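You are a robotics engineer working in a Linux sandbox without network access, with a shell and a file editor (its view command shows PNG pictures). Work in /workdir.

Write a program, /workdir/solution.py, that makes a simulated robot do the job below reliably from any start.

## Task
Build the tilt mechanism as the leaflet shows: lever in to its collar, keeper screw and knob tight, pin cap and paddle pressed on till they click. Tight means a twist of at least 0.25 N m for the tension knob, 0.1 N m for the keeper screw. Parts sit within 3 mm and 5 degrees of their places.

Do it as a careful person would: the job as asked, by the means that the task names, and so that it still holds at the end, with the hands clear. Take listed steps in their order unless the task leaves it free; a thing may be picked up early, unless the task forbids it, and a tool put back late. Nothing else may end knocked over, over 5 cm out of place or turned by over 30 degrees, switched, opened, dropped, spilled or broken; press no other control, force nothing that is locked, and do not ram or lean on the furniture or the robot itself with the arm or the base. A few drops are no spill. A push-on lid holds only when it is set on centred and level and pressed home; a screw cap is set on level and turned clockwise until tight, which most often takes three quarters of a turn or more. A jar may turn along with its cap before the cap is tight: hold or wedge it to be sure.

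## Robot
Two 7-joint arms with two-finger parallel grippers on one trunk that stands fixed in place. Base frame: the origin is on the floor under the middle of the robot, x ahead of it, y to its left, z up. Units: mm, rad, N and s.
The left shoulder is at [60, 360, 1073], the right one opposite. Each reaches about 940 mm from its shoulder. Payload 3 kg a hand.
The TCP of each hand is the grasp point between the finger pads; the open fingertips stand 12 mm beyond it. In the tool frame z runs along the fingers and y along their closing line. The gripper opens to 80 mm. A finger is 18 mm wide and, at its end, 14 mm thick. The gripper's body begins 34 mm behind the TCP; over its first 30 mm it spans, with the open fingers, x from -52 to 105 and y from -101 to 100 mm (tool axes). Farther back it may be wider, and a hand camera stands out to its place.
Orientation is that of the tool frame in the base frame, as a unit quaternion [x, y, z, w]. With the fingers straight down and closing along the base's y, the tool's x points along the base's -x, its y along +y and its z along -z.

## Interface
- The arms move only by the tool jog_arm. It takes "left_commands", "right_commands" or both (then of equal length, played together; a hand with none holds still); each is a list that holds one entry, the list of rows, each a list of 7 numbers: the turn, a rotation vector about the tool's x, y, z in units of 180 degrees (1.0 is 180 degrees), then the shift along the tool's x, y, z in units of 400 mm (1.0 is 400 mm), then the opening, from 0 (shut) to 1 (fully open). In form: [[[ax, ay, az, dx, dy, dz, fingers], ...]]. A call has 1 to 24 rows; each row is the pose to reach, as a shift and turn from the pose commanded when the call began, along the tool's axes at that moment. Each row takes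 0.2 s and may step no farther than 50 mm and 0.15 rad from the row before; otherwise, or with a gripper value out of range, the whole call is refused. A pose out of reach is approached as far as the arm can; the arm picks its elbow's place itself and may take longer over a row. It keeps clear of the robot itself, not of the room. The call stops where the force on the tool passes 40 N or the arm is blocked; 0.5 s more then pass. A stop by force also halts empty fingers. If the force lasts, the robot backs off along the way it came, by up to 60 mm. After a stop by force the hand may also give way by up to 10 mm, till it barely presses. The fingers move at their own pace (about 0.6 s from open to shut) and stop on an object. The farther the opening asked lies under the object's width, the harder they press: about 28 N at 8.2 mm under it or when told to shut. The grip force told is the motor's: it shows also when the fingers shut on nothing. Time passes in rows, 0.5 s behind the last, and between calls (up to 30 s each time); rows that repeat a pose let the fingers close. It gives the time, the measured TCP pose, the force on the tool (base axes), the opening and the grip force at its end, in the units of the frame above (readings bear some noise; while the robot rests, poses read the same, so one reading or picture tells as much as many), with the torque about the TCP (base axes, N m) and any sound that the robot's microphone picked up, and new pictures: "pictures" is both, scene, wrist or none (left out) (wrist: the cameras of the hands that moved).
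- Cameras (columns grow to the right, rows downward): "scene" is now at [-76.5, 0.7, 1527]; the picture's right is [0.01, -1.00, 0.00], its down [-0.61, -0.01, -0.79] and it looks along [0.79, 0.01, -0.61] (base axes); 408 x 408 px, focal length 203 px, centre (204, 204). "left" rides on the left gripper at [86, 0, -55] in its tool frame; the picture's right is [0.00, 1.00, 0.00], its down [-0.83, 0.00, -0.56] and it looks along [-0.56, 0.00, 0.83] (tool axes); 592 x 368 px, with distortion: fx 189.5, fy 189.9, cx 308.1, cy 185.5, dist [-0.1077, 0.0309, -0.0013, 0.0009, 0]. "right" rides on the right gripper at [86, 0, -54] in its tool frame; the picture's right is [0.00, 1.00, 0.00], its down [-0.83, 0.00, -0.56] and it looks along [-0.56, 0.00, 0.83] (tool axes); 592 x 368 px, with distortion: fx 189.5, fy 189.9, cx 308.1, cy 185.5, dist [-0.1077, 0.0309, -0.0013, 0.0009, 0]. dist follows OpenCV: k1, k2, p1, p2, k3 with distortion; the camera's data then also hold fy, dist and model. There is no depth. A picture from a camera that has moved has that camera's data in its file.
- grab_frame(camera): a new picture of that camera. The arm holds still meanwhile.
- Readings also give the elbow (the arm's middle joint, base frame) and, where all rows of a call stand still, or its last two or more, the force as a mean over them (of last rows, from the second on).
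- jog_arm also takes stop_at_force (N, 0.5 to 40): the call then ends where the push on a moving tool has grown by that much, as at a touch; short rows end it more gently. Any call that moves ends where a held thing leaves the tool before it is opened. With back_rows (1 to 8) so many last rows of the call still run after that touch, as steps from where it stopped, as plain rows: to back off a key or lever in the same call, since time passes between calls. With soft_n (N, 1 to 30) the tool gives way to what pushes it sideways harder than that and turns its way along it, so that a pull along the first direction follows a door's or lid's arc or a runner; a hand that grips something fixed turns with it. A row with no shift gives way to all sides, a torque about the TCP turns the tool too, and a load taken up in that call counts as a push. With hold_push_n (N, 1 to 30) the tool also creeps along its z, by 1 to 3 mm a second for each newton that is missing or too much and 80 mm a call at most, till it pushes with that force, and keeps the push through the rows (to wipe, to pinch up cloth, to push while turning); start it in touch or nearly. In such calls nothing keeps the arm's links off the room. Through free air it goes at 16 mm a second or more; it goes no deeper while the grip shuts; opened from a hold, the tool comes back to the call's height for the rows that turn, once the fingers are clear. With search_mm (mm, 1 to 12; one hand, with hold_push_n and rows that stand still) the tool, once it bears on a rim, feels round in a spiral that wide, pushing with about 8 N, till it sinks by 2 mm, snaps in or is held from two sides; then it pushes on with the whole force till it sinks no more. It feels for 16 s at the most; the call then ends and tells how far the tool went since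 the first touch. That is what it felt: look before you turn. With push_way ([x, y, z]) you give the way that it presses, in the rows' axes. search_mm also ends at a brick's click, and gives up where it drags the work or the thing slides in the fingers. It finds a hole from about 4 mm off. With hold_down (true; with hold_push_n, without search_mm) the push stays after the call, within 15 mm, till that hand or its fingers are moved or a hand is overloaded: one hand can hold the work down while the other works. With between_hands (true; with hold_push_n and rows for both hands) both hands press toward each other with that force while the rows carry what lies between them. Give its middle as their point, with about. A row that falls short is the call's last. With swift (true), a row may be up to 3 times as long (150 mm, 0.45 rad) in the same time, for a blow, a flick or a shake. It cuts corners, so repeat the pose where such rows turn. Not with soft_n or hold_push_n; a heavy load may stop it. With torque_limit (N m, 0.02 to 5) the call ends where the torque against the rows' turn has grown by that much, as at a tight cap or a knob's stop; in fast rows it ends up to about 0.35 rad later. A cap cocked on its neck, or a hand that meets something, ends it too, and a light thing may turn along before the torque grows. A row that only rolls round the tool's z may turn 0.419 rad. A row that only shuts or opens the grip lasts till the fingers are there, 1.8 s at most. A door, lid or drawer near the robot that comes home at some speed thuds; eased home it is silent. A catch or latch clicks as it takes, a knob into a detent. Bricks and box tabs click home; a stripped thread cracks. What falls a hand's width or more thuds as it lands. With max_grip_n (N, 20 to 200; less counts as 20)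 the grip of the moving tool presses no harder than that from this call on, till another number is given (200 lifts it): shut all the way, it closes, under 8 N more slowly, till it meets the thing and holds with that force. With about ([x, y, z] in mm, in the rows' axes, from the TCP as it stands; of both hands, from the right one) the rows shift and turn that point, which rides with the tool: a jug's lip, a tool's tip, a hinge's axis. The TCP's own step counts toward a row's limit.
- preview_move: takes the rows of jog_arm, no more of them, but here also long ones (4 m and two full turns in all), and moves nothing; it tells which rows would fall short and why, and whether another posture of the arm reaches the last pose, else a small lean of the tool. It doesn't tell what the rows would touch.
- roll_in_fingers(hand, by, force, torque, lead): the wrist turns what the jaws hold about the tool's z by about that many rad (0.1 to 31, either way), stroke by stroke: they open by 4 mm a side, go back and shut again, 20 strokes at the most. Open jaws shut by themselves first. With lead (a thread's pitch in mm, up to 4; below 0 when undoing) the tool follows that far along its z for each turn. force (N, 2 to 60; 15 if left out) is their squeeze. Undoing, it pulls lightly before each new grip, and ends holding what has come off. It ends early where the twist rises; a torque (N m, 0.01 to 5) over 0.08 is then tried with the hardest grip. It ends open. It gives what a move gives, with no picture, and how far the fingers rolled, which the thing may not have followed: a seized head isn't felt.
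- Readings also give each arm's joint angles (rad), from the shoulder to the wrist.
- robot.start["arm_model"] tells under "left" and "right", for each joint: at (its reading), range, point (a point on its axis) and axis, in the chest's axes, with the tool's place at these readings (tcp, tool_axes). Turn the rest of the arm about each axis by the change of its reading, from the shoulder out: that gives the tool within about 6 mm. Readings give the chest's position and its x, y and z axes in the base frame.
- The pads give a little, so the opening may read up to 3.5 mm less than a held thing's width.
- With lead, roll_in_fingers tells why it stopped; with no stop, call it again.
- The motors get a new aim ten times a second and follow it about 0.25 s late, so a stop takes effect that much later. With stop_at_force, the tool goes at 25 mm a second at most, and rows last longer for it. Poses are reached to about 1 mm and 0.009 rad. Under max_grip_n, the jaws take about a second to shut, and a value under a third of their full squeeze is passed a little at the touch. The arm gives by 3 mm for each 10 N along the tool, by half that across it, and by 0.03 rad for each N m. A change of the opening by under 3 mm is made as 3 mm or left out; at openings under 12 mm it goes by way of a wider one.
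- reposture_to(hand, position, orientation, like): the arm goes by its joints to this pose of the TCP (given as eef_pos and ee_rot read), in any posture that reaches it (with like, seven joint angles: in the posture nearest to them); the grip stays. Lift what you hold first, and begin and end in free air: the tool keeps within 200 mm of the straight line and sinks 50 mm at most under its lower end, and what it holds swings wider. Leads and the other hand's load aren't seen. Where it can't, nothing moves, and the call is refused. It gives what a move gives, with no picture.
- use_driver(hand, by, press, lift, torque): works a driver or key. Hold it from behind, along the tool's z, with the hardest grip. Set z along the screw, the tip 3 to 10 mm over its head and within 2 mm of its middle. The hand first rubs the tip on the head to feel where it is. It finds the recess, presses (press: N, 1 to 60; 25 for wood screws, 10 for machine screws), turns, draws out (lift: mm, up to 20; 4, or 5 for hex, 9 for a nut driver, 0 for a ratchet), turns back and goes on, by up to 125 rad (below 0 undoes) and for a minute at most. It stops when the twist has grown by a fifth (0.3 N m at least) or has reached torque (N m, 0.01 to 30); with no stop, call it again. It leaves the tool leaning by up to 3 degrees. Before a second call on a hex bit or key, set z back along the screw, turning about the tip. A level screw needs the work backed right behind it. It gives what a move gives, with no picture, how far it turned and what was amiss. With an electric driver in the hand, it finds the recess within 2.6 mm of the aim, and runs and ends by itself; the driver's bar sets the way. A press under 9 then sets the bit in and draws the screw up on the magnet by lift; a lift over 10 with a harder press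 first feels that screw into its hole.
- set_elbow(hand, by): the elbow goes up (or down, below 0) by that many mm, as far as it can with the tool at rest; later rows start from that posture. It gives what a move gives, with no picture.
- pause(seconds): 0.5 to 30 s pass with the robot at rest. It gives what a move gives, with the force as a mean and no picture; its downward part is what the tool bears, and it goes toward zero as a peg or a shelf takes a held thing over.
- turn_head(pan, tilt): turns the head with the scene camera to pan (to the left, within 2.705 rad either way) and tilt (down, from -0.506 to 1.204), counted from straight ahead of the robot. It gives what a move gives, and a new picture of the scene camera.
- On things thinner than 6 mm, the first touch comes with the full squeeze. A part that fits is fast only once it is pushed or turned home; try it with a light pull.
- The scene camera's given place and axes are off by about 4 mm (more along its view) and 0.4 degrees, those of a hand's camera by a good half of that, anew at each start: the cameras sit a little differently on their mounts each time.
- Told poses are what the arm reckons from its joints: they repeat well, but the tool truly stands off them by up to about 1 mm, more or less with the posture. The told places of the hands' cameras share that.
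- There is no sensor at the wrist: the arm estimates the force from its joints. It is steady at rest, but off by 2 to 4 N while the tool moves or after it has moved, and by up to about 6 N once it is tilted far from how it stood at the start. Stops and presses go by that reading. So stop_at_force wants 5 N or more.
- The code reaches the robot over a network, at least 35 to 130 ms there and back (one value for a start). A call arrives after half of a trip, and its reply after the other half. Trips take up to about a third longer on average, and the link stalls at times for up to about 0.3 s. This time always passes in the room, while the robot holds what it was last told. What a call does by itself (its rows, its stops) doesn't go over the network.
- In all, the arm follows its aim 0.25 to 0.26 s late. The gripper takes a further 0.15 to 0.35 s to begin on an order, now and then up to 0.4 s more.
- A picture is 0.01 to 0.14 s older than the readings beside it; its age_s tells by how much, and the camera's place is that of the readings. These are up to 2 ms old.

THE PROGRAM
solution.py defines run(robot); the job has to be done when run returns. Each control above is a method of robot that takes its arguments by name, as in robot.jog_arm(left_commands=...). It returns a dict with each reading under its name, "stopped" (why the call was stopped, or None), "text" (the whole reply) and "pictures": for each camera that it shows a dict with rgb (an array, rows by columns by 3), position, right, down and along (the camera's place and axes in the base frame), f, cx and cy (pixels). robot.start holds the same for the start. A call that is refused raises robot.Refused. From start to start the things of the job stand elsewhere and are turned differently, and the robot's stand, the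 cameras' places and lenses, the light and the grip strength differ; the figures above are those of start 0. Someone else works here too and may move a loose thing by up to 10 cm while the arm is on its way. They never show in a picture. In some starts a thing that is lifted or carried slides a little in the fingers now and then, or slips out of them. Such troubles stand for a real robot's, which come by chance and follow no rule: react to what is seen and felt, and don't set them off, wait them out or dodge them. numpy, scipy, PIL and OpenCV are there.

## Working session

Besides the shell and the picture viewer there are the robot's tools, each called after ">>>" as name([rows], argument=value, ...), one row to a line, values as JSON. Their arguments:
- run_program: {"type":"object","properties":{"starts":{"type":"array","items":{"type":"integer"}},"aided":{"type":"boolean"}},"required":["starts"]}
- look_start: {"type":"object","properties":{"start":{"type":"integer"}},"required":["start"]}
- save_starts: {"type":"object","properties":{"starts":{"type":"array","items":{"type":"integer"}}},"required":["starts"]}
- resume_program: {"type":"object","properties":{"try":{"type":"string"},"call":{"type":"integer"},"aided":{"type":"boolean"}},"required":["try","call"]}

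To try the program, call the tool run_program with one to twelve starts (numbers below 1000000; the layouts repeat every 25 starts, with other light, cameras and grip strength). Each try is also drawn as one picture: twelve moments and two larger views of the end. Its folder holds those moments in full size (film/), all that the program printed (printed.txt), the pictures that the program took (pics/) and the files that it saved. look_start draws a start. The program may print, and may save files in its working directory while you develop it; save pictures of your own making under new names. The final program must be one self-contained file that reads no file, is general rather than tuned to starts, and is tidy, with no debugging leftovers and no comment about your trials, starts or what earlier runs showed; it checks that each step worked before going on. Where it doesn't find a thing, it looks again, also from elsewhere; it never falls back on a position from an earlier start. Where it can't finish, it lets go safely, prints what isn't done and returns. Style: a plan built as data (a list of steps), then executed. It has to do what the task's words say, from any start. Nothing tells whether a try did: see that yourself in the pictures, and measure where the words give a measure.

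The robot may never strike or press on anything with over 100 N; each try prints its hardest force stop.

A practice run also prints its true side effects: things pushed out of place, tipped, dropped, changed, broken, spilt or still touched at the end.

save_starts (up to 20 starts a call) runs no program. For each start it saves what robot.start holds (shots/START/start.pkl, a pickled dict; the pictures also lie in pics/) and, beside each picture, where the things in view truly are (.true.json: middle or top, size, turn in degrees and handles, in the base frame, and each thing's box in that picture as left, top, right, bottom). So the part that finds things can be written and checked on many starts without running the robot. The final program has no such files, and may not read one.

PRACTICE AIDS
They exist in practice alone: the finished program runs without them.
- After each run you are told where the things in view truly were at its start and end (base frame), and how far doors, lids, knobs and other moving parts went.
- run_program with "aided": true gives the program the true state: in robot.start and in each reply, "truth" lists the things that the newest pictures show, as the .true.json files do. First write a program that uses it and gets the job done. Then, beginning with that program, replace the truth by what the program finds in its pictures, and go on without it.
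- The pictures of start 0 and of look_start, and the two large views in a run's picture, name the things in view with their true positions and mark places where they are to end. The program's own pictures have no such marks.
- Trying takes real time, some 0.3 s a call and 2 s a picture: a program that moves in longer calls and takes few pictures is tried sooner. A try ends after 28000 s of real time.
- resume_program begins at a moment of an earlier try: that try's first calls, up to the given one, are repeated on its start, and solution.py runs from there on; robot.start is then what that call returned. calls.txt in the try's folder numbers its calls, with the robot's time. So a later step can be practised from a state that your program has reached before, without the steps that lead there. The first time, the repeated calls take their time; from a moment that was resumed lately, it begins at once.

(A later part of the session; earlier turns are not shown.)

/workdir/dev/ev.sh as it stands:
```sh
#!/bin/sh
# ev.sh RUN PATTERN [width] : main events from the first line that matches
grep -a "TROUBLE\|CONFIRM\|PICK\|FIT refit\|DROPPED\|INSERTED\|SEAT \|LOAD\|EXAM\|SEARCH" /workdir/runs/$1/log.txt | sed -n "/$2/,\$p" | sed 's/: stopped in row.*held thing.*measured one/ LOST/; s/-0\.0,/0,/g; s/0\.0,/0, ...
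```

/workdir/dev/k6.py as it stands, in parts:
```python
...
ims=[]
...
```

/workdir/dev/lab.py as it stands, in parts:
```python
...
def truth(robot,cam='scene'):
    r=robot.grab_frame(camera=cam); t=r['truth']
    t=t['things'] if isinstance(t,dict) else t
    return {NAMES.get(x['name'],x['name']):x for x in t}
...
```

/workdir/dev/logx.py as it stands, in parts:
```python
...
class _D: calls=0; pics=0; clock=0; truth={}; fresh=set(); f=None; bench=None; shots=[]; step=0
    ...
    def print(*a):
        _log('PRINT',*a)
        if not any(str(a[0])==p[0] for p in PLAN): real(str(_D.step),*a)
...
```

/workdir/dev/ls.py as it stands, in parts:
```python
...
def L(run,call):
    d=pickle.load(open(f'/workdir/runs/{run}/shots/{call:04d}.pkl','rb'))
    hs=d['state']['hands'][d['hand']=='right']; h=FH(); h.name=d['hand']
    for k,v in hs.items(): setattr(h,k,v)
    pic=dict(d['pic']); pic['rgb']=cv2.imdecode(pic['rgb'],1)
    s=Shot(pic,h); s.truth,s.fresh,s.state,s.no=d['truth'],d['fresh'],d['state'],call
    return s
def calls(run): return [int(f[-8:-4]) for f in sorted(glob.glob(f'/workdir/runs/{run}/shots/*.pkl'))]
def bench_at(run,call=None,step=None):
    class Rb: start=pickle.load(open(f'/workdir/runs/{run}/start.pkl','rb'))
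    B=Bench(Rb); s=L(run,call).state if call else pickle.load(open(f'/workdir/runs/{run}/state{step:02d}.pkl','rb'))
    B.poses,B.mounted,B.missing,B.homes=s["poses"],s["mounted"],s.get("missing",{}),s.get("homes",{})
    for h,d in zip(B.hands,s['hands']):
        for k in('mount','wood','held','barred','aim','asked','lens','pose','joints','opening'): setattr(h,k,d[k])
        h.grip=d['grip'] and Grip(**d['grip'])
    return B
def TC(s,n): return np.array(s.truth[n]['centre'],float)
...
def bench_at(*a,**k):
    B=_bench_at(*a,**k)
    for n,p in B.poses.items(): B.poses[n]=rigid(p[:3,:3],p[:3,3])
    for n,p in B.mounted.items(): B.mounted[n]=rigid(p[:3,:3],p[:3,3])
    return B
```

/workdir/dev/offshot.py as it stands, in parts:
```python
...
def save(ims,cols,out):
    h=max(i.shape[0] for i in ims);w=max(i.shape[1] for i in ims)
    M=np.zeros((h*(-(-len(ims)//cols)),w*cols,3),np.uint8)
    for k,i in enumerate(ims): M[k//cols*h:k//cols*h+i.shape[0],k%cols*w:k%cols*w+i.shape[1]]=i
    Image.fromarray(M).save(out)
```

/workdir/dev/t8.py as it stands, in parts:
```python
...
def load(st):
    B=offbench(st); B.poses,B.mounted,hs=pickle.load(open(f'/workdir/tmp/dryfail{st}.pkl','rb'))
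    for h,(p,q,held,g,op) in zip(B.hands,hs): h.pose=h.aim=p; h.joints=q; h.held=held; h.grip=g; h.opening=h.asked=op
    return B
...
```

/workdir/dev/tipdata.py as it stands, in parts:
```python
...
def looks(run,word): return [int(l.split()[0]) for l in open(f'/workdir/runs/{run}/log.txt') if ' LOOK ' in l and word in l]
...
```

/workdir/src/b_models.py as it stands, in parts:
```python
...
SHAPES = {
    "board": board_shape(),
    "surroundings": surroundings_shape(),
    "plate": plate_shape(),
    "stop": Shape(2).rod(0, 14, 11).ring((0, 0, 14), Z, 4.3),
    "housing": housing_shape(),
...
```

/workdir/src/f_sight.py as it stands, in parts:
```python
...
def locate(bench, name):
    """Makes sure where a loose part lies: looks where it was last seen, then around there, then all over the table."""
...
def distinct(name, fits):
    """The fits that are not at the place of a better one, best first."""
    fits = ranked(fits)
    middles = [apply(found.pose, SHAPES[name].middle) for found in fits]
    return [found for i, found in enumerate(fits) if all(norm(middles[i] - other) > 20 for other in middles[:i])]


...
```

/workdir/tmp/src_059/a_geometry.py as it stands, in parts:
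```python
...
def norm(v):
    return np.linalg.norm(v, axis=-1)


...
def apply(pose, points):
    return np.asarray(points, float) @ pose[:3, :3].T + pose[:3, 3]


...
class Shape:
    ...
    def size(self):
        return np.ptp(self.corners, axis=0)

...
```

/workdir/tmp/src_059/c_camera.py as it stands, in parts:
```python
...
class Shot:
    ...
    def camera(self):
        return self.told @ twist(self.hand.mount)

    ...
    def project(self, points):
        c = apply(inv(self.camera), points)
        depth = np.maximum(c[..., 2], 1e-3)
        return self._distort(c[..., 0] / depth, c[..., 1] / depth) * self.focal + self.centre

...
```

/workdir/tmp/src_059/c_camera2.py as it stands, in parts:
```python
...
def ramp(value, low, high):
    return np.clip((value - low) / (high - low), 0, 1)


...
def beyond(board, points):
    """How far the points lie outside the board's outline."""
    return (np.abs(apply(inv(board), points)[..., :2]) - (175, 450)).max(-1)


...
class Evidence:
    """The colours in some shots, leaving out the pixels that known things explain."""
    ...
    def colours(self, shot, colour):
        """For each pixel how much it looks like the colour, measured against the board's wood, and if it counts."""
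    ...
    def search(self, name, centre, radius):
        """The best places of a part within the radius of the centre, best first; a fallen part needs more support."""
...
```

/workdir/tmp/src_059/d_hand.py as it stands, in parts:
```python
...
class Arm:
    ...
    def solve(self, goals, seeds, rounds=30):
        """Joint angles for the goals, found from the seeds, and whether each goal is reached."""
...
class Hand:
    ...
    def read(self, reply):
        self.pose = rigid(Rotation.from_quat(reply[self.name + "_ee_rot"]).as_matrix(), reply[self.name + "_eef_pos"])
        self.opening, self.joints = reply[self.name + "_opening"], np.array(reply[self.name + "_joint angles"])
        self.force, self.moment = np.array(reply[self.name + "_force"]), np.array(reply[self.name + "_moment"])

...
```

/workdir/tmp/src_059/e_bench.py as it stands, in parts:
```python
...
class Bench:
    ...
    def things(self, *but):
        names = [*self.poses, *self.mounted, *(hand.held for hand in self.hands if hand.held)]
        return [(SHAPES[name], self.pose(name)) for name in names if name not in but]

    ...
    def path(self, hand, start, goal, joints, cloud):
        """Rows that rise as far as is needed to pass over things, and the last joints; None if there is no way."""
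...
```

View /tmp/o.png

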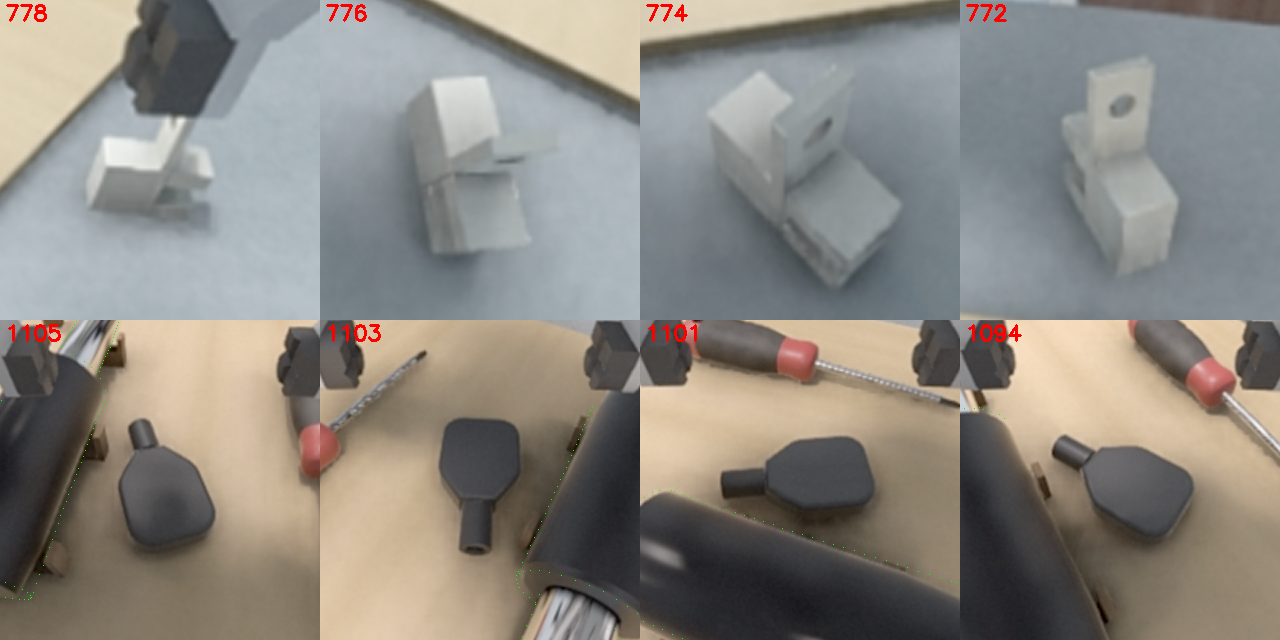

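```bash
cd /workdir; sh dev/ev.sh 059_start75 "DROPPED keeper" 150 | awk '$1>660' | grep -v "SEARCH keeper 0.[01]\|sup 0.[01]" | head -40; cat src/c_camera2.py
```

```text
 668 1487.1 CONFIRM keeper False z 
 676 1504.7 TROUBLE the keeper is not to be found mount>bring>fetch>locate
 685 1525.1 CONFIRM keeper False z 
 689 1531.3 SEARCH keeper 0.41 err[-42.3,42.5,4.0] dyaw 58.7 tilt 90 | 0.09 err[-20.8,29.6,-3.0] dyaw -172.7 tilt 90
 694 1537.8 SEARCH keeper 0.25 err[-22.6,36.2,-16.2] dyaw 58.2 tilt 90 | 0.23 err[-48.6,36.1,-16.1] dyaw -121.9 tilt 90 | 0.15 err[-39.5,36.2,7.5] dya
 696 1547.9 EXAM keeper sup 0.20 n 674 err[-22.3,36.2,-16.6] dyaw 58.0 tilt 90
 696 1547.9 EXAM keeper sup 0.20 n 674 err[-22.3,36.2,-16.6] dyaw 58.0 tilt 90
 696 1547.9 CONFIRM keeper False z 
 700 1558.3 SEARCH keeper 0.25 err[-158.4,105.2,-8.2] dyaw -31.8 tilt 90 | 0.12 err[-158.6,78.3,-8.6] dyaw -41.0 tilt 90 | 0.06 err[-179.4,121.3,-19.4
 707 1575.9 EXAM keeper sup 0.23 n 671 err[-161.9,105.1,-5.6] dyaw -31.9 tilt 90
 707 1575.9 EXAM keeper sup 0.23 n 671 err[-161.9,105.1,-5.6] dyaw -31.9 tilt 90
 707 1575.9 CONFIRM keeper True err[-161.9,105.1,-5.6] dyaw -31.9 tilt 90 z [-0.16,0,0.99]
 707 1575.9 PICK keeper right grip 0 w 25 lean 1 cost 1.5 to [609.3,-549.5,740.0]
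 711 1591.3 TROUBLE the keeper is no longer where it was mount>bring>fetch>pick>pick>pick
 720 1608.5 EXAM keeper sup 0.24 n 433 err[-161.7,104.8,-6.6] dyaw -31.5 tilt 90
 722 1618.3 CONFIRM keeper False z 
 731 1640.9 SEARCH keeper 0.27 err[-36.7,27.6,3.3] dyaw -30.5 tilt 90 | 0.16 err[-9.8,-3.5,-6.0] dyaw 15.1 tilt 90 | 0.13 err[-32.1,17.3,-20.6] dyaw -
 736 1649.0 EXAM keeper sup 0.24 n 449 err[-38.6,22.6,3.7] dyaw -51.4 tilt 90
 736 1649.0 SEARCH keeper 0.34 err[-12.0,37.8,-4.3] dyaw 58.3 tilt 90 | 0.11 err[-3.9,1.5,-5.9] dyaw 83.2 tilt 90
 738 1655.0 EXAM keeper sup 0.20 n 693 err[-13.5,37.7,-4.8] dyaw 58.1 tilt 90
 738 1655.0 EXAM keeper sup 0.23 n 685 err[2.1,37.9,-5.0] dyaw 58.4 tilt 90
 738 1655.0 CONFIRM keeper True err[2.1,37.9,-5.9] dyaw 58.5 tilt 90 z [0,0,1.0]
 738 1655.0 PICK keeper right grip 0 w 25 lean 10 cost 1.9 to [638.7,19.9,786.8]
 742 1668.9 TROUBLE the keeper is no longer where it was mount>bring>fetch>pick>pick>pick
 750 1684.5 EXAM keeper sup 0.25 n 440 err[2.7,36.2,-16.0] dyaw 58.6 tilt 90
 750 1684.5 SEARCH keeper 0.26 err[9.8,36.3,-16.1] dyaw 58.6 tilt 90 | 0.21 err[4.3,35.5,7.7] dyaw -36.5 tilt 90 | 0.04 err[-23.6,5.1,-5.7] dyaw -174.
 752 1694.7 CONFIRM keeper False z 
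 756 1704.8 SEARCH keeper 0.26 err[122.4,32.6,-0.1] dyaw 58.2 tilt 90 | 0.19 err[61.9,30.8,5.7] dyaw -32.4 tilt 90 | 0.13 err[-14.8,-10.5,-9.6] dyaw -
 761 1712.8 SEARCH keeper 0.22 err[131.6,36.2,-16.5] dyaw -121.7 tilt 90 | 0.13 err[152.8,35.0,1.1] dyaw -121.6 tilt 90 | 0.13 err[105.5,35.6,-9.8] dy
 763 1722.4 CONFIRM keeper False z 
 767 1733.4 SEARCH keeper 0.23 err[4.7,36.2,-14.7] dyaw -121.6 tilt 90 | 0.20 err[35.4,49.0,4.9] dyaw 58.8 tilt 90 | 0.16 err[18.0,-0.6,-9.7] dyaw 0.6
 772 1743.0 EXAM keeper sup 0.24 n 469 err[2.4,36.3,-15.4] dyaw -121.5 tilt 90
 772 1743.0 SEARCH keeper 0.22 err[9.6,36.0,-6.8] dyaw 58.8 tilt 90
 774 1751.8 CONFIRM keeper False z 
 778 1761.7 SEARCH keeper 0.20 err[5.3,-1.5,-10.1] dyaw 111.0 tilt 90 | 0.12 err[-7.4,-18.2,-9.6] dyaw -69.4 tilt 90 | 0.08 err[44.0,34.3,-4.4] dyaw 8
 802 1806.2 SEARCH keeper 0.23 err[-132.1,721.6,3.7] dyaw 58.2 tilt 90 | 0.16 err[-152.2,704.0,5.3] dyaw -33.7 tilt 90 | 0.11 err[-152.7,708.5,-21.7] 
 810 1830.0 CONFIRM keeper False z 
 822 1856.8 SEARCH keeper 0.30 err[85.8,956.6,0.6] dyaw -121.9 tilt 90 | 0.29 err[130,955.7,-3.5] dyaw -124.9 tilt 90 | 0.12 err[104.7,946.0,-9.6] dya
 827 1867.5 EXAM keeper sup 0.22 n 460 err[86.0,957.2,0.2] dyaw -121.4 tilt 90
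 827 1867.5 SEARCH keeper 0.28 err[109.5,957.4,0.7] dyaw -121.8 tilt 90 | 0.27 err[136.7,957.6,1.3] dyaw 58.5 tilt 90 | 0.13 err[75.9,957.2,0.1] dyaw 


# ---------------------------------------------------------------- finding things

CELL = 2.5


def ramp(value, low, high):
    return np.clip((value - low) / (high - low), 0, 1)


def cells(low, high):
    return np.stack(np.meshgrid(np.arange(low[0], high[0], CELL), np.arange(low[1], high[1], CELL), indexing="ij"), -1)


def beyond(board, points):
    """How far the points lie outside the board's outline."""
    return (np.abs(apply(inv(board), points)[..., :2]) - (175, 450)).max(-1)


def floor(board, points, margin=0):
    """The height of the board or the table under the points."""
    return np.where(beyond(board, points) < margin, BOARD, TABLE)


def gleam(shot, pose, moves):
    """How much brighter the head of a lying screw shows than what is next to it, for each move in the picture."""
    if abs(pose[2, 2]) > 0.9:
        return 5
    spots = np.array([(-4.8, 0, 13.2), (-2.3, 0, 9), (-2, 4.2, 13.4), (-2, -4.2, 13.4)])
    tones = shot.sample(shot.tone, shot.project(apply(frame(pose[:3, 2], pose[:3, 3]), spots)) + moves)
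    return 10 * np.tanh(3 * (tones[..., 0] - tones[..., 1:].max(-1)))


class Evidence:
    """The colours in some shots, leaving out the pixels that known things explain."""

    def __init__(self, shots, board=None, blockers=()):
        self.shots, self.board, self.blockers, self.layers = shots, board, blockers, {}

    def colours(self, shot, colour):
        """For each pixel how much it looks like the colour, measured against the board's wood, and if it counts."""
        height, width = shot.rgb.shape[:2]
        spread = lambda values: cv2.resize(np.float32(values).reshape(height // 4, width // 4), (width, height))
        eye, rays = shot.camera[:3, 3], shot.rays(np.mgrid[1.5:width:4, 1.5:height:4].T.reshape(-1, 2))
        counts = shot.sees(eye + 1000 * rays, () if colour == "orange" else self.blockers, 3)  # nothing but the cap is orange
        red, green, blue = np.moveaxis(np.log((shot.smooth + 10) / (shot.hand.wood + 10)), 2, 0)
        if colour == "wood":
            return np.dstack([ramp(red - blue, -0.3, -0.15) * ramp(green, -0.9, -0.6), spread(counts) ** 2])
        behind = eye + rays * (TABLE - eye[2]) / np.minimum(rays[:, 2:], -0.01)
        table = spread((apply(inv(self.board), behind)[:, :2] > (-218, -595)).all(1)) * (blue - red < 0.75)
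        behind = eye + rays * (BOARD - eye[2]) / np.minimum(rays[:, 2:], -0.01)
        bare = np.uint8(np.where((table > 0.5) | (colour == "speck"), shot.rgb[..., 2], shot.hand.wood[2]))
        around = np.log((cv2.medianBlur(bare, 17 if colour == "speck" else 125) + 10.0) / (shot.hand.wood[2] + 10))
        on_board = spread(beyond(self.board, behind)) < -3
        grey = ramp(blue - red, 0.05, 0.22) * np.maximum(on_board, ramp(around - blue, 0.1, 0.3))
        plain = ramp(green - red, -0.3, -0.1)
        like = {"grey": np.maximum(grey, ramp(-green, 0.6, 1)) * plain,
                "dark": np.maximum(grey * ramp(-green, 0, 0.3), ramp(-green, 0.5, 0.9)) * plain,
                "speck": np.maximum(grey * on_board, ramp(np.abs(around - blue), 0.05, 0.25)) * ramp(green - red, -0.08, -0.02),
                "red": ramp(red + blue - 2 * green, 0.3, 0.6),
                "orange": ramp(red - blue, 0.25, 0.55) * ramp(green - blue, 0, 0.15)}[colour]
        return np.dstack([like, spread(counts) ** 2 * table])

    def agreement(self, colour, points):
        """How much the shots agree that the points have the colour; near shots count most."""
        if colour not in self.layers:
            self.layers[colour] = [np.float32(self.colours(shot, colour)) for shot in self.shots]
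        total = weights = 0
        for shot, layers in zip(self.shots, self.layers[colour]):
            values = shot.sample(layers, shot.project(points))
            weight = values[..., 1] * (300 / np.maximum(norm(points - shot.camera[:3, 3]), 200)) ** 3
            total, weights = total + weight * values[..., 0], weights + weight
        return np.float32(total / (weights + 0.15))

    def painted(self, name, pose):
        """How well the inside of a part at this pose has the part's colours."""
        shares = []
        for colour, low, high in PARTS[name].paints:
            points = SHAPES[name].between(low, high)
            shares.append(self.agreement(colour, apply(pose, 0.8 * points + 0.2 * points.mean(0))).mean())
        return np.mean(shares)

    def candidates(self, name, rest, ground, count):
        """The likeliest poses of a part that rests in the given way somewhere on the ground."""
        shape = SHAPES[name]
        radius = (norm(apply(rest, shape.corners)[:, :2]).max() // CELL + 4) * CELL
        around = cells((-radius, -radius), (radius + 1, radius + 1))
        headings = np.zeros(1) if PARTS[name].spin < 180 and abs(rest[2, 2]) > 0.99 else np.arange(0, 360, 7.5 if radius > 70 else 20)
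        slices = []
        for colour, low, high in PARTS[name].paints:
            heights = apply(rest, shape.between(low, high))[:, 2]
            for share in (0.03, 0.48, 0.95) if np.ptp(heights) > 12 and abs(rest[2, 2]) > 0.9 else (0.48,):
                height = heights.min() + share * np.ptp(heights)
                points = np.dstack([around, around[..., :1] * 0 + height]).reshape(-1, 3)
                slices.append((self.agreement(colour, ground + height * Z) ** 2, points, low, high))
        scores = np.zeros((len(headings), *ground.shape[:2]), np.float32)
        for score, yaw in zip(scores, headings):
            local = [(apply(inv(turn(Z, yaw) @ rest), points), low, high) for _, points, low, high in slices]
            away = np.array([np.max([shape.distance(p), low - p[:, 2], p[:, 2] - high], 0) for p, low, high in local])
            inside, halo = away < 0.3, (away > 2) & (away < 7)
            kernels = np.float32(inside / inside.sum() - 0.7 * halo / halo.sum()).reshape(-1, *around.shape[:2])
            matches = [cv2.filter2D(seen, -1, kernel, borderType=cv2.BORDER_CONSTANT) for (seen, *_), kernel in zip(slices, kernels)]
            score += np.sum(matches, 0) + 8 * (len(PARTS[name].paints) > 1) * np.min(matches, 0)  # both colours have to show
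        index = np.indices(scores.shape, sparse=True)
        for _ in range(count):
            k, i, j = np.unravel_index(scores.argmax(), scores.shape)
            yield shift(ground[i, j]) @ turn(Z, headings[k]) @ rest
            alike = np.abs((headings - headings[k] + 180) % 360 - 180) < 50
            scores[alike[index[0]] & (np.hypot(index[1] - i, index[2] - j) * CELL < max(0.55 * radius, 10))] = -9

    def weigh(self, name, found, least=0):
        """Lets a fit's support count the part's colours too; what lies over the table's front edge is only that edge."""
        on_table = ramp(apply(inv(self.board) @ found.pose, SHAPES[name].middle)[0], -212, -204)
        found.support *= max(ramp(self.painted(name, found.pose), -0.1, 0.6), least) * ramp(found.count, 0, 30) * on_table
        return found

    def overlap(self, name, pose):
        """How deep a part at this pose would reach into the known things."""
        points = apply(pose, SHAPES[name].cloud)
        return -min(shape.distance(apply(inv(at), points)).min() for shape, at in self.blockers)

    def nearest(self, point, count):
        return sorted(self.shots, key=lambda s: norm(s.camera[:3, 3] - point) + 999 * ~s.sees(point[None], self.blockers)[0])[:count]

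    def scan_screw(self, centre, radius, poses):
        """The screw is too small and shiny to be drawn onto its edges, so its poses are tried all around the centre."""
        ground = centre + np.moveaxis(np.mgrid[-radius:radius + 1, -radius:radius + 1, :1], 0, -1)[:, :, 0]
        ground[..., 2] = floor(self.board, ground)
        origin, shots = ground.mean((0, 1)), self.nearest(centre, 3)
        scores = np.zeros((len(poses), *ground.shape[:2]), np.float32)
        for shot in shots:
            moves = (shot.project(ground + 4 * Z) - shot.project(origin + 4 * Z))[:, :, None]
            for score, pose in zip(scores, shift(origin) @ poses):
                own = np.float32(shot.along_edges(SHAPES["screw"], pose, moves) + gleam(shot, pose, moves))
                score += cv2.GaussianBlur(own + cv2.dilate(own, None), (0, 0), 0.6) / 2 / len(shots)
        k, i, j = np.unravel_index(scores.argmax(), scores.shape)
        best = shift(ground[i, j]) @ poses[k]
        room = min(shape.distance(apply(inv(pose), ground[i, j][None] + 4 * Z))[0] for shape, pose in self.blockers)
        return Fit(best, scores.max() / 60 * ramp(self.painted("screw", best), 0, 0.25) * ramp(room, -20, 14), 0)

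    def refit(self, name, pose):
        """Fits a part that should be very near the pose."""
        middle = apply(pose, SHAPES[name].middle)
        if name == "screw":
            return self.scan_screw(middle, 3, [grounded(name, shift(-middle) @ pose, 0)])
        return self.weigh(name, fit(SHAPES[name], pose, self.shots, (2, 2, 0.1, 0.1, 0.1, 2), blockers=self.blockers), 0.3)

    def examine(self, name, pose):
        """Fits a part near the pose; at the board's edge it may lean."""
        shape, middle = SHAPES[name], apply(pose, SHAPES[name].middle)
        if name == "screw":
            lying = [turn(Z, yaw) @ resting(name, *PARTS[name].rests[0]) for yaw in range(0, 360, 15)]
            return self.scan_screw(middle, 8, lying + [resting(name, *INVERTED)])
        outside = beyond(self.board, apply(pose, shape.corners))
        poses, slack = [pose], (4, 4, 0.5, 0.3, 0.3, 8)
        if outside.min() < 2 and outside.max() > -2 and shape.size.max() < 100:
            out = unit([beyond(self.board, middle + axis) - beyond(self.board, middle) for axis in np.eye(3)])
            edge = (middle - out * beyond(self.board, middle)) * (1, 1, 0) + BOARD * Z
            poses.append(about(grounded(name, pose, BOARD), edge, turn(np.cross(Z, out), 19)))
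            slack = (4, 4, 3, 8, 8, 8)
        reaches = (6, 4, 3, 2, 1.5) if shape.size.max() > 30 else (3, 2, 1.5, 1.5)
        fits = [fit(shape, pose, self.nearest(middle, 4), slack, reaches, self.blockers) for pose in poses]
        return self.weigh(name, max(fits, key=lambda f: f.support))

    def loosen(self, name, pose):
        """Fits a part that may lean, perch or have slid: tries from poses scattered around the best one so far."""
        shape, chance, best = SHAPES[name], np.random.default_rng(0), Fit(pose, 0, 0)
        spread = np.r_[2 + shape.size / 12, [min(400 / shape.size.max(), 12)] * 3]
        for _ in range(90):
            centre = best.pose @ shift(shape.middle)
            start = centre @ twist(chance.normal(0, spread) * (chance.random(6) < 0.45) * bool(best.support)) @ inv(centre) @ best.pose
            found = self.weigh(name, fit(shape, start, self.shots, (4, 4, 4, 8, 8, 8), blockers=self.blockers))
            corners = apply(found.pose, shape.corners)
            if found.support > best.support and (corners[:, 2] - floor(self.board, corners, -2)).min() > -2.5:
                best = found
        return replace(best, support=0.7 * best.support)

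    def improve(self, name, fits):
        """The fits, best first; if none is good, with what loosening makes of the best two."""
        fits = ranked(fits)
        return fits if fits[0].support > 0.36 else ranked(fits + [self.loosen(name, found.pose) for found in fits[:2]])

    def ground(self, xy):
        """The points on the table, the board or the plate's deck at these places."""
        points = np.dstack([xy, floor(self.board, np.dstack([xy, xy[..., :1]]))])
        for pose in (pose for shape, pose in self.blockers if shape is SHAPES["plate"]):
            inside = lambda z: SHAPES["plate"].distance(apply(inv(pose), points + z * Z).reshape(-1, 3)).reshape(xy.shape[:2]) < 0
            points[..., 2] += 18 * inside(9) + 2.8 * inside(19.4)
        return points

    def search(self, name, centre, radius):
        """The best places of a part within the radius of the centre, best first; a fallen part needs more support."""
        part, (x, y) = PARTS[name], self.board[:2, 3]
        low, high = np.maximum(centre[:2] - radius, (x - 225, y - 580)), np.minimum(centre[:2] + radius, (x + 195, y + 800))
        ground = self.ground(cells(np.minimum(low, high - 20), np.maximum(high, low + 20)))
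        fits = [] if part.cradle is None else [self.examine(name, self.board @ part.cradle)]
        if not fits or fits[0].support < 0.4:
            for rest in part.rests:
                fallen = rest != part.rests[0] and name != "screw"
                if not fallen or max(found.support for found in fits) < 0.33:
                    poses = self.candidates(name, resting(name, *rest), ground, 12 if name == "screw" else 6)
                    for found in [self.examine(name, pose) for pose in poses]:
                        found.support *= (0.75 if fallen else 1) * (0.5 if self.overlap(name, found.pose) > 3.5 else 1)
                        fits.append(found)
        return ranked(fits)


def ranked(fits):
    return sorted(fits, key=lambda found: -found.support)


def find_ring(shot, face, bright, dark):
    """Looks on a face, within 3 mm of its origin, for a bright and a dark circle of these radii: the contrast and the centre."""
    spots = np.moveaxis(np.mgrid[-3:3.1:0.25, -3:3.1:0.25, :1], 0, -1).reshape(-1, 1, 3)
    circle = np.array([turn(Z, degrees)[:3, 0] for degrees in range(0, 360, 15)])
    tones = [shot.sample(shot.tone, shot.project(apply(face, spots + radius * circle))) for radius in (bright, dark)]
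    contrast = np.sort(tones[0] - tones[1])[:, :len(circle) // 2].mean(1)
    return contrast.max(), spots[contrast.argmax(), 0]


def find_tip(shot, length):
    """The tip of the held screwdriver in the tool's frame, or None: the dark spot in which its shiny shaft ends."""
    tone = shot.smooth.mean(2)
    dark = cv2.GaussianBlur(np.log((cv2.medianBlur(np.uint8(tone), 15) + np.float32(15.5)) / (tone + 15)), (0, 0), 0.6)
    tips = np.array(list(itertools.product(np.arange(-25, 25, 0.25), np.arange(-15, 15, 0.25), [length])))
    at = lambda share, side=0: shot.sample(dark, shot.project(apply(shot.tool, tips * share + side * Y)), cv2.INTER_CUBIC)
    shaft = np.mean([np.minimum(at(share), 0.08) for share in np.arange(0.7, 0.96, 0.03)], 0)
    merit = at(0.99) + shaft - np.maximum(at(1.06), 0) - (at(0.99, 4.5) + at(0.99, -4.5)) / 2
    return tips[merit.argmax()] if merit.max() > 0.17 else None


def find_board(shots):
    xy = cells((450, -750), (1070, 850))
    ground = np.dstack([xy, np.full(xy.shape[:2], BOARD)])
    wood = Evidence(shots).agreement("wood", ground)
    best = cv2.blur(wood, (int(900 / CELL), int(350 / CELL)), borderType=cv2.BORDER_CONSTANT).argmax()
    pose = shift(ground.reshape(-1, 3)[best])
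    return fit(SHAPES["board"], pose, shots, (8, 8, 0, 0, 0, 2), (8, 6, 4, 3, 2, 1.5), axes=pose)
```

```bash
cd /workdir; export OMP_NUM_THREADS=1; cat > /tmp/a.py <<'E'
exec(open('/workdir/dev/ls.py').read())
R='059_start75'; ims=[]
p=np.array([738,-494,766.])
for c in (583,689,767,778):
    s=L(R,c); B=bench_at(R,c); ev=Evidence([s],B.board,B.things('keeper'))
    q=s.project(p[None])[0].astype(int); sl=np.s_[max(q[1]-60,0):q[1]+60,max(q[0]-80,0):q[0]+80]
    lay=ev.colours(s,'grey')
    red,green,blue=np.moveaxis(np.log((s.smooth+10)/(s.hand.wood+10)),2,0)
    hue=blue-red
    for m in (s.rgb/255,lay[...,0]*lay[...,1],np.clip(hue/0.6,0,1)):
        m=np.dstack([m]*3) if m.ndim==2 else m
        ims.append(cv2.resize(np.uint8(255*m[sl]),(400,300))[::-1,::-1])
    print(c,s.hand.wood,hue[q[1],q[0]],np.median(hue[sl]))
save(ims,3,'/tmp/o.png')
E
python3 /tmp/a.py
```

```text
583 [186.2 165.7 130. ] 0.32043564 0.47801828
689 [186.2 165.7 130. ] 0.31915802 0.4922418
767 [186.2 165.7 130. ] 0.31272686 0.48293725
778 [186.2 165.7 130. ] 0.30692396 0.47059536
```

View /tmp/o.png

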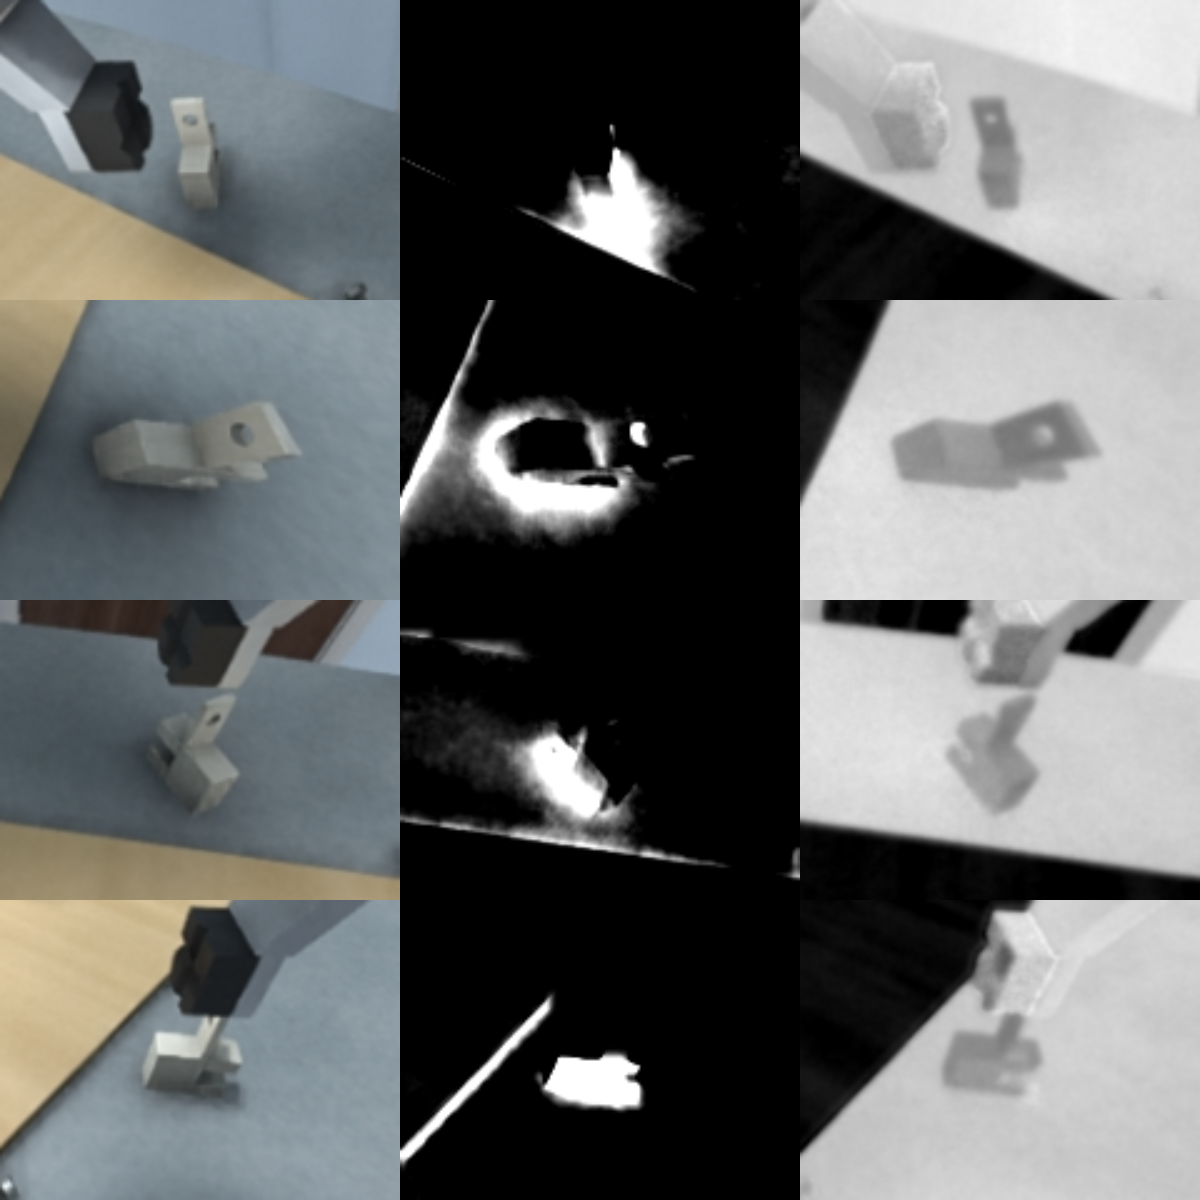

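```bash
cd /workdir; cat dev/cf.py; cat dev/sv.py; cat dev/base.py; sed -n 1,75p src/c_camera.py
```

```text
"""replay confirm on logged shots"""
exec(open('/workdir/dev/ls.py').read())
def replay(R,cs,name):
    B=bench_at(R,cs[0]); pool=[L(R,c) for c in cs]
    global views
    views=lambda b,h,n,p,count,earlier=(): list(earlier)+pool[len(earlier):len(earlier)+count]
    t=time.time(); B.poses.pop(name,None); pose=B.missing.get(name)
    if pose is None: return print(R,cs,name,'no missing')
    ok=confirm(B,name,pose); tr=pool[-1].truth[name]
    print(R,cs,name,ok,ok and (B.middle(name)-tr['centre']).round(1),ok and B.poses[name][:3,2].round(2).tolist(),tr['tilt'],'%.1fs'%(time.time()-t),flush=True)
if __name__=='__main__':
  for l in open('/tmp/loose.txt'):
    a=l.split(); R,n,c=a[0],int(a[1]),int(a[3]); name=a[4]+(' lift' if a[4]=='gas' else '')
    if n==3 and R!='038_start29': replay(R,[x for x in calls(R) if x<=c][-3:],name)
  replay('058_start61',[398,400,417],'lever')
  replay('058_start61',[398,400,415],'lever')
  replay('058_start61',[415,417,398],'lever')
  replay('058_start61',[429,431,440],'lever')
  replay('058_start61',[440,442,429],'lever')
"""re-run the survey's search on logged pictures: python3 dev/sv.py RUN..."""
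exec(open('/workdir/dev/ls.py').read())
for R in sys.argv[1:]:
    B=bench_at(R,step=1); cs=[c for c in calls(R) if c<=19]
    shots=[L(R,c) for c in cs]
    for s in shots:
        h=getattr(B,s.hand.name); s.hand.wood=h.wood; s.hand.mount=h.mount
    truth=shots[-1].truth
    B.poses={n:B.poses[n] for n in('board','surroundings')}; sup={}
    for least, name in itertools.product((0.33, 0.15), PARTS):
        if name not in B.poses:
            found, *others = distinct(name, Evidence(shots, B.board, B.things()).search(name, B.board[:3, 3], 999))
            sup[name]=found.support
            if found.support > least: B.poses[name] = levelled(B, name, found.pose)
    out=[]
    for n in PARTS:
        if n not in B.poses: out.append(f'{n} MISSING {sup[n]:.2f}')
        elif n in truth:
            e=norm(B.middle(n)-truth[n]['centre'])
            if e>9: out.append(f'{n} off {e:.0f} {sup[n]:.2f}')
    print(R,out,flush=True)
"""offline helpers: exec(open('dev/base.py').read())"""
import glob,json,pickle,os,re,time,sys
exec(''.join(open(f).read() for f in sorted(glob.glob('/workdir/src/*.py'))))
np.set_printoptions(precision=1,suppress=True,linewidth=170)
NAMES={'mechanism plate':'plate','rubber stop':'stop','rocker housing':'housing','pivot pin':'pin','tension spring':'spring','spring sleeve':'sleeve','spring washer':'washer','height lever':'lever','lever keeper':'keeper','short gas lift':'gas lift','pin cap':'cap','tension knob':'knob','height paddle':'paddle','cross screwdriver':'screwdriver','keeper screw':'screw'}
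def offtruth(st):
    t={}
    for f in glob.glob(f'/workdir/shots/{st}/pics/*.true.json'):
        for x in json.load(open(f))['things']: t[NAMES.get(x['name'],x['name'])]=x
    for f in glob.glob(f'/workdir/runs/026_start{st}/survey.pkl'):
        for d in pickle.load(open(f,'rb')):
            for x in d['truth'] or []: t[NAMES.get(x['name'],x['name'])]=x
    return t
def world(st,seed=0):
    t=offtruth(st); rng=np.random.default_rng(st+100*seed)
    board=shift(t['pin']['centre'][0]+134,t['pin']['centre'][1]-321,749)
    W={'board':board,'surroundings':board}
    for n,x in t.items():
        if n not in PARTS: continue
        c=np.array(x['centre'],float); fl=shift(c[0],c[1],float(floor(board,c)))
        if PARTS[n].cradle is not None: W[n]=board@PARTS[n].cradle
        elif n in('plate','housing'): W[n]=fl@turn(Z,x['yaw']+90)
        elif n=='keeper': W[n]=fl@turn(Z,x['yaw']-90)
        elif n=='paddle': W[n]=fl@turn(Z,x['yaw']-180)@resting(n,*LYING)
        elif n=='screw': W[n]=fl@turn(Z,rng.uniform(0,360))@resting(n,*(INVERTED if x['tilt']>150 else (14,0)))
        elif x['tilt']>5:
            out=unit([beyond(board,c+a)-beyond(board,c) for a in np.eye(3)])
            W[n]=shift(c)@turn(np.cross(Z,out),x['tilt'])@shift(-SHAPES[n].middle)
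        else: W[n]=fl
    W['screwdriver']=board@shift(76,-250,0)@turn(Z,90)@resting('screwdriver',2.3,0)
    W.setdefault('screw',board@shift(38,-440,0)@turn(Z,rng.uniform(0,360))@resting("screw",14,0))
    W.setdefault('washer',board@PARTS['washer'].cradle)
    return W
def sethand(h,p):
    h.pose=h.aim=p; h.joints=h.arm.strain([p])[1][0]
def offbench(st,on=(),seed=0):
    class Rb: start=pickle.load(open(f'/workdir/shots/{st}/start.pkl','rb'))
    B=Bench(Rb); B.poses=world(st,seed)
    if on: B.poses['plate']=B.board@WORK
    for n in on:
        if n!='plate': del B.poses[n]; B.mounted[n]=SEATS[n]
    for h in B.hands: sethand(h,parked(h))
    return B
def why(B,h,tool,op,*but):
    c,q=h.arm.strain([tool]); sh=h.shape(op)
    print('strain',c,q.round(2).tolist(),'wrist',h.arm.links(q)[0][-1],'floor %.1f'%B.headroom(sh,tool),
          {n:round(g,1) for n in [*B.poses,*B.mounted] if n not in but and (g:=gap(sh,tool,apply(B.pose(n),SHAPES[n].cloud)))<15})


# ---------------------------------------------------------------- pictures and edge fitting

def camera_pose(picture):
    return rigid(np.column_stack([picture["right"], picture["down"], picture["along"]]), picture["position"])


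class Shot:
    """One picture of a hand's camera, with where it was taken from."""

    def __init__(self, picture, hand):
        self.rgb = np.asarray(picture["rgb"], np.float32)
        self.smooth = cv2.GaussianBlur(self.rgb, (0, 0), 0.6)
        self.focal = np.array([picture["f"], picture["fy"]])
        self.centre = np.array([picture["cx"], picture["cy"]])
        self.dist = np.array(picture["dist"], float)
        self.told, self.hand, self.tool, self.opening = camera_pose(picture), hand, hand.pose, hand.opening
        self.blockers = [(hand.shape(), hand.pose)]

    @property
    def camera(self):
        return self.told @ twist(self.hand.mount)

    @cached_property
    def tone(self):
        return cv2.GaussianBlur(np.log(self.rgb.mean(2) + 15), (0, 0), 1)

    @cached_property
    def grain(self):
        """The cosine and sine of twice the direction of the short edges, fading where they are faint."""
        x, y = (cv2.Sobel(np.log(self.smooth + 15), -1, *order, scale=1 / 8) for order in ((1, 0), (0, 1)))
        grain = np.dstack([(y * y - x * x).mean(2), -2 * (x * y).mean(2)]) / ((x * x + y * y).mean(2, keepdims=True) + 0.03 ** 2)
        half = np.arctan2(grain[..., 1], grain[..., 0]) / 2
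        pixels, along = np.indices(half.shape[::-1]).T, np.dstack([np.cos(half), np.sin(half)])
        goes_on = np.min([(self.sample(grain, pixels + k * along) * unit(grain)).sum(2) for k in (-15, 15)], 0)
        return np.float32(grain * ramp(goes_on, 0.3, 0.1)[..., None])

    def _distort(self, x, y):
        k1, k2, p1, p2, k3 = self.dist
        r2 = np.minimum(x * x + y * y, 5)
        k = 1 + r2 * (k1 + r2 * (k2 + r2 * k3))
        return np.stack([x * k + 2 * p1 * x * y + p2 * (r2 + 2 * x * x), y * k + p1 * (r2 + 2 * y * y) + 2 * p2 * x * y], -1)

    def project(self, points):
        c = apply(inv(self.camera), points)
        depth = np.maximum(c[..., 2], 1e-3)
        return self._distort(c[..., 0] / depth, c[..., 1] / depth) * self.focal + self.centre

    def rays(self, pixels):
        goal = (np.asarray(pixels, float) - self.centre) / self.focal
        xy = goal.copy()
        for _ in range(12):
            xy += goal - self._distort(xy[..., 0], xy[..., 1])
        return unit(np.concatenate([xy, np.ones_like(xy[..., :1])], -1) @ self.camera[:3, :3].T)

    def sees(self, points, blockers=(), margin=1.2):
        """Which points lie inside the picture and behind none of the blockers."""
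        u, v = self.project(points).T
        seen = (u > 4) & (v > 4) & (u < self.rgb.shape[1] - 5) & (v < self.rgb.shape[0] - 5)
        eye = self.camera[:3, 3]
        for shape, pose in [*self.blockers, *blockers]:
            if seen.any():
                back = inv(pose)
                solids = shape if shape is not self.blockers[0][0] else shape.front
                seen[seen] = ~solids.hides(apply(back, points[seen]), apply(back, eye), margin)
        return seen

    def sample(self, image, pixels, method=cv2.INTER_LINEAR):
        grid = np.asarray(pixels, np.float32).reshape(-1, 2)
        rows = -(-len(grid) // 4096)
        padded = np.resize(grid, (rows, min(len(grid), 4096), 2))
        values = cv2.remap(image, padded[..., 0], padded[..., 1], method, borderMode=cv2.BORDER_REPLICATE)
        return values.reshape(-1, *image.shape[2:])[:len(grid)].reshape(*np.shape(pixels)[:-1], *image.shape[2:])
```

```bash
cd /workdir; export OMP_NUM_THREADS=1; grep -a "LOOK" runs/059_start75/log.txt | sed -n '150,156p' | cut -c1-100; cat > dev/mkset.py <<'E'
"""collect the searches of locate(): tmp/set.pkl"""
exec(open('/workdir/dev/ls.py').read())
out=[]
for f in sorted(glob.glob('runs/0[3-9]*/log.txt')):
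    R=f.split('/')[1]; looks=[]
    if not os.path.isdir(f'runs/{R}/shots'): continue
    for l in open(f,errors='ignore'):
        if ' LOOK ' in l: looks.append((int(l.split()[0]),l.split()[-1]))
        m=re.search(r'SEARCH (gas lift|\w+) ',l)
        if m and len(looks)>1 and all(w.endswith('locate>view') for _,w in looks[-2:]) and int(l.split()[0])==looks[-1][0]:
            cs=[c for c,_ in looks[-2:]]; n=m.group(1)
            try: S=[L(R,c) for c in cs]
            except Exception: continue
            if n not in S[-1].truth: continue
            # where the part is next seen
            p=TC(S[-1],n); t=S[-1].truth[n]
            if not any(n in s.fresh for s in S):
                for c in [c for c in calls(R) if c>cs[-1]][:60]:
                    s=L(R,c)
                    if n in s.fresh: p=TC(s,n); t=s.truth[n]; break
            A=sum(np.eye(3)-np.outer(s.camera[:3,2],s.camera[:3,2]) for s in S); b=sum((np.eye(3)-np.outer(s.camera[:3,2],s.camera[:3,2]))@s.camera[:3,3] for s in S)
            centre=np.linalg.solve(A,b); centre[2]=749
            inside=np.abs(p-centre)[:2].max()<120 and p[2]>735
            where='absent' if not inside else 'table' if beyond(S[0].state['poses']['board'],p)>0 else 'board'
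            out.append((R,cs,n,centre,p,where))
pickle.dump(out,open('tmp/set.pkl','wb'))
import collections
print(sorted(collections.Counter((w,n) for _,_,n,_,_,w in out).items()))
E
python3 dev/mkset.py
```

```text
 594 1299.1 r LOOK mount>bring>fetch>locate>view
 596 1303.1 r LOOK mount>bring>fetch>locate>view
 598 1306.3 r LOOK mount>bring>fetch>locate>view
 601 1311.2 r LOOK mount>bring>fetch>locate>confirm>confirm>views>view
 603 1313.9 r LOOK mount>bring>fetch>locate>confirm>confirm>views>view
 605 1324.5 r LOOK mount>bring>fetch>locate>confirm>confirm>views>view
 607 1331.3 r LOOK mount>bring>fetch>locate>confirm>confirm>views>view
[(('absent', 'cap'), 204), (('absent', 'gas lift'), 30), (('absent', 'housing'), 48), (('absent', 'keeper'), 34), (('absent', 'knob'), 15), (('absent', 'pin'), 15), (('absent', 'screw'), 52), (('absent', 'screwdriver'), 132), (('absent', 'sleeve'), 21), (('absent', 'spring'), 13), (('absent', 'stop'), 60), (('board', 'cap'), 60), (('board', 'housing'), 4), (('board', 'keeper'), 3), (('board', 'knob'), 6), (('board', 'pin'), 2), (('board', 'screwdriver'), 23), (('board', 'sleeve'), 29), (('board', 'spring'), 9), (('board', 'stop'), 10), (('board', 'washer'), 5), (('table', 'keeper'), 6), (('table', 'knob'), 5), (('table', 'screw'), 9), (('table', 'sleeve'), 21), (('table', 'stop'), 6)]
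```

```bash
cd /workdir; export OMP_NUM_THREADS=1; cat > dev/evset.py <<'E'
"""python3 dev/evset.py TAG [names] : replay the searches of tmp/set.pkl -> tmp/set_TAG.pkl"""
exec(open('/workdir/dev/ls.py').read())
tag=sys.argv[1]; names=sys.argv[2].split(',') if len(sys.argv)>2 else ['keeper','knob','sleeve','spring','pin','washer','housing','gas lift']
if os.path.exists(f'/tmp/{tag}.py'): exec(open(f'/tmp/{tag}.py').read())
S=[c for c in pickle.load(open('tmp/set.pkl','rb')) if c[2] in names]
seen=set(); res={}
for i,(R,cs,n,centre,p,where) in enumerate(S):
    key=(R[4:],n,*(centre//20).astype(int),*(p//10).astype(int))
    if key in seen or (where=='absent' and n not in('keeper','pin') and i%2): continue
    seen.add(key)
    B=bench_at(R,cs[0]); B.poses.pop(n,None)
    fits=distinct(n,Evidence([L(R,c) for c in cs],B.board,B.things()).search(n,centre,120+SHAPES[n].size.max()/2))
    e=[norm(apply(f.pose,SHAPES[n].middle)-p) for f in fits]
    res[R,cs[-1],n,where]=(max([f.support for f,d in zip(fits,e) if d<12],default=0),max([f.support for f,d in zip(fits,e) if d>40],default=0))
pickle.dump(res,open(f'tmp/set_{tag}.pkl','wb'))
E
cat > dev/cmpset.py <<'E'
import pickle,sys,numpy as np
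T=[pickle.load(open(f'/workdir/tmp/set_{t}.pkl','rb')) for t in sys.argv[1:]]
for w in('board','table','absent'):
  for n in sorted({k[2] for k in T[-1]}):
    ks=[k for k in T[-1] if k[2]==n and k[3]==w]
    if ks: print(w,n,len(ks),' || '.join((' '.join('%2d'%(100*t[k][0]) for k in ks)+' ' if w!='absent' else '')+'fp>.2:%d max %.2f'%(sum(t[k][1]>.2 for k in ks),max(t[k][1] for k in ks)) for t in T))
E
python3 - <<'E'
s=open('/workdir/src/c_camera2.py').read()
a=s.index('    def colours'); b=s.index('    def agreement')
f=s[a:b]
f=f.replace('''        grey = ramp(blue - red, 0.05, 0.22) * np.maximum(on_board, ramp(around - blue, 0.1, 0.3))
''','''        hue = blue - red
        bluer = np.median(np.r_[hue[(table > 0.5) & ~on_board & (hue > 0.3)], 0.48]) - hue
        metal = cv2.morphologyEx(np.float32(ramp(bluer, 0.04, 0.1) * ramp(hue, 0.14, 0.24)), cv2.MORPH_OPEN, None)
        grey = np.maximum(ramp(hue, 0.05, 0.22) * on_board, metal)
''')
import textwrap
open('/tmp/new.py','w').write(textwrap.dedent(f)+'Evidence.colours=colours\n')
E
(time python3 dev/evset.py old) 2>&1 | grep real & (time python3 dev/evset.py new) 2>&1 | grep real; wait; python3 dev/cmpset.py old new
```

```text
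real	2m2.395s
real	2m9.757s
board housing 1  0 fp>.2:0 max 0.09 ||  0 fp>.2:0 max 0.09
board keeper 3  0  0  0 fp>.2:1 max 0.25 ||  0  0  0 fp>.2:0 max 0.04
board knob 6 36 39 30 41 36 46 fp>.2:0 max 0.00 || 36 39 30 41 36 40 fp>.2:0 max 0.00
board pin 2 14 13 fp>.2:0 max 0.20 || 14 13 fp>.2:0 max 0.18
board sleeve 13  0  0  0  0  0  0  0  0  0  0  0  0 47 fp>.2:1 max 0.31 ||  0  0  0  0  0  0  0  0  0  0  0  0 47 fp>.2:1 max 0.31
board spring 8 39 53 55 51 37 28 24 16 fp>.2:0 max 0.03 || 39 53 54 51 37 22 24 16 fp>.2:0 max 0.03
board washer 4 18 33 18 69 fp>.2:2 max 0.29 || 18 33 18 69 fp>.2:1 max 0.30
table keeper 4  0  0  0  0 fp>.2:4 max 0.27 || 40 36 39 35 fp>.2:0 max 0.00
table knob 5 31 35 43 34 25 fp>.2:0 max 0.00 || 31 35 44 34 30 fp>.2:0 max 0.00
table sleeve 10 66 62  0  0  0  0  0 27 73 51 fp>.2:0 max 0.19 || 56 62  0  0  0  0  0 61 72 15 fp>.2:0 max 0.13
absent gas lift 15 fp>.2:0 max 0.05 || fp>.2:0 max 0.04
absent housing 12 fp>.2:0 max 0.13 || fp>.2:0 max 0.13
absent keeper 25 fp>.2:4 max 0.31 || fp>.2:2 max 0.26
absent knob 8 fp>.2:0 max 0.05 || fp>.2:0 max 0.03
absent pin 15 fp>.2:3 max 0.39 || fp>.2:1 max 0.39
absent sleeve 6 fp>.2:1 max 0.22 || fp>.2:0 max 0.06
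absent spring 6 fp>.2:0 max 0.11 || fp>.2:0 max 0.03
```

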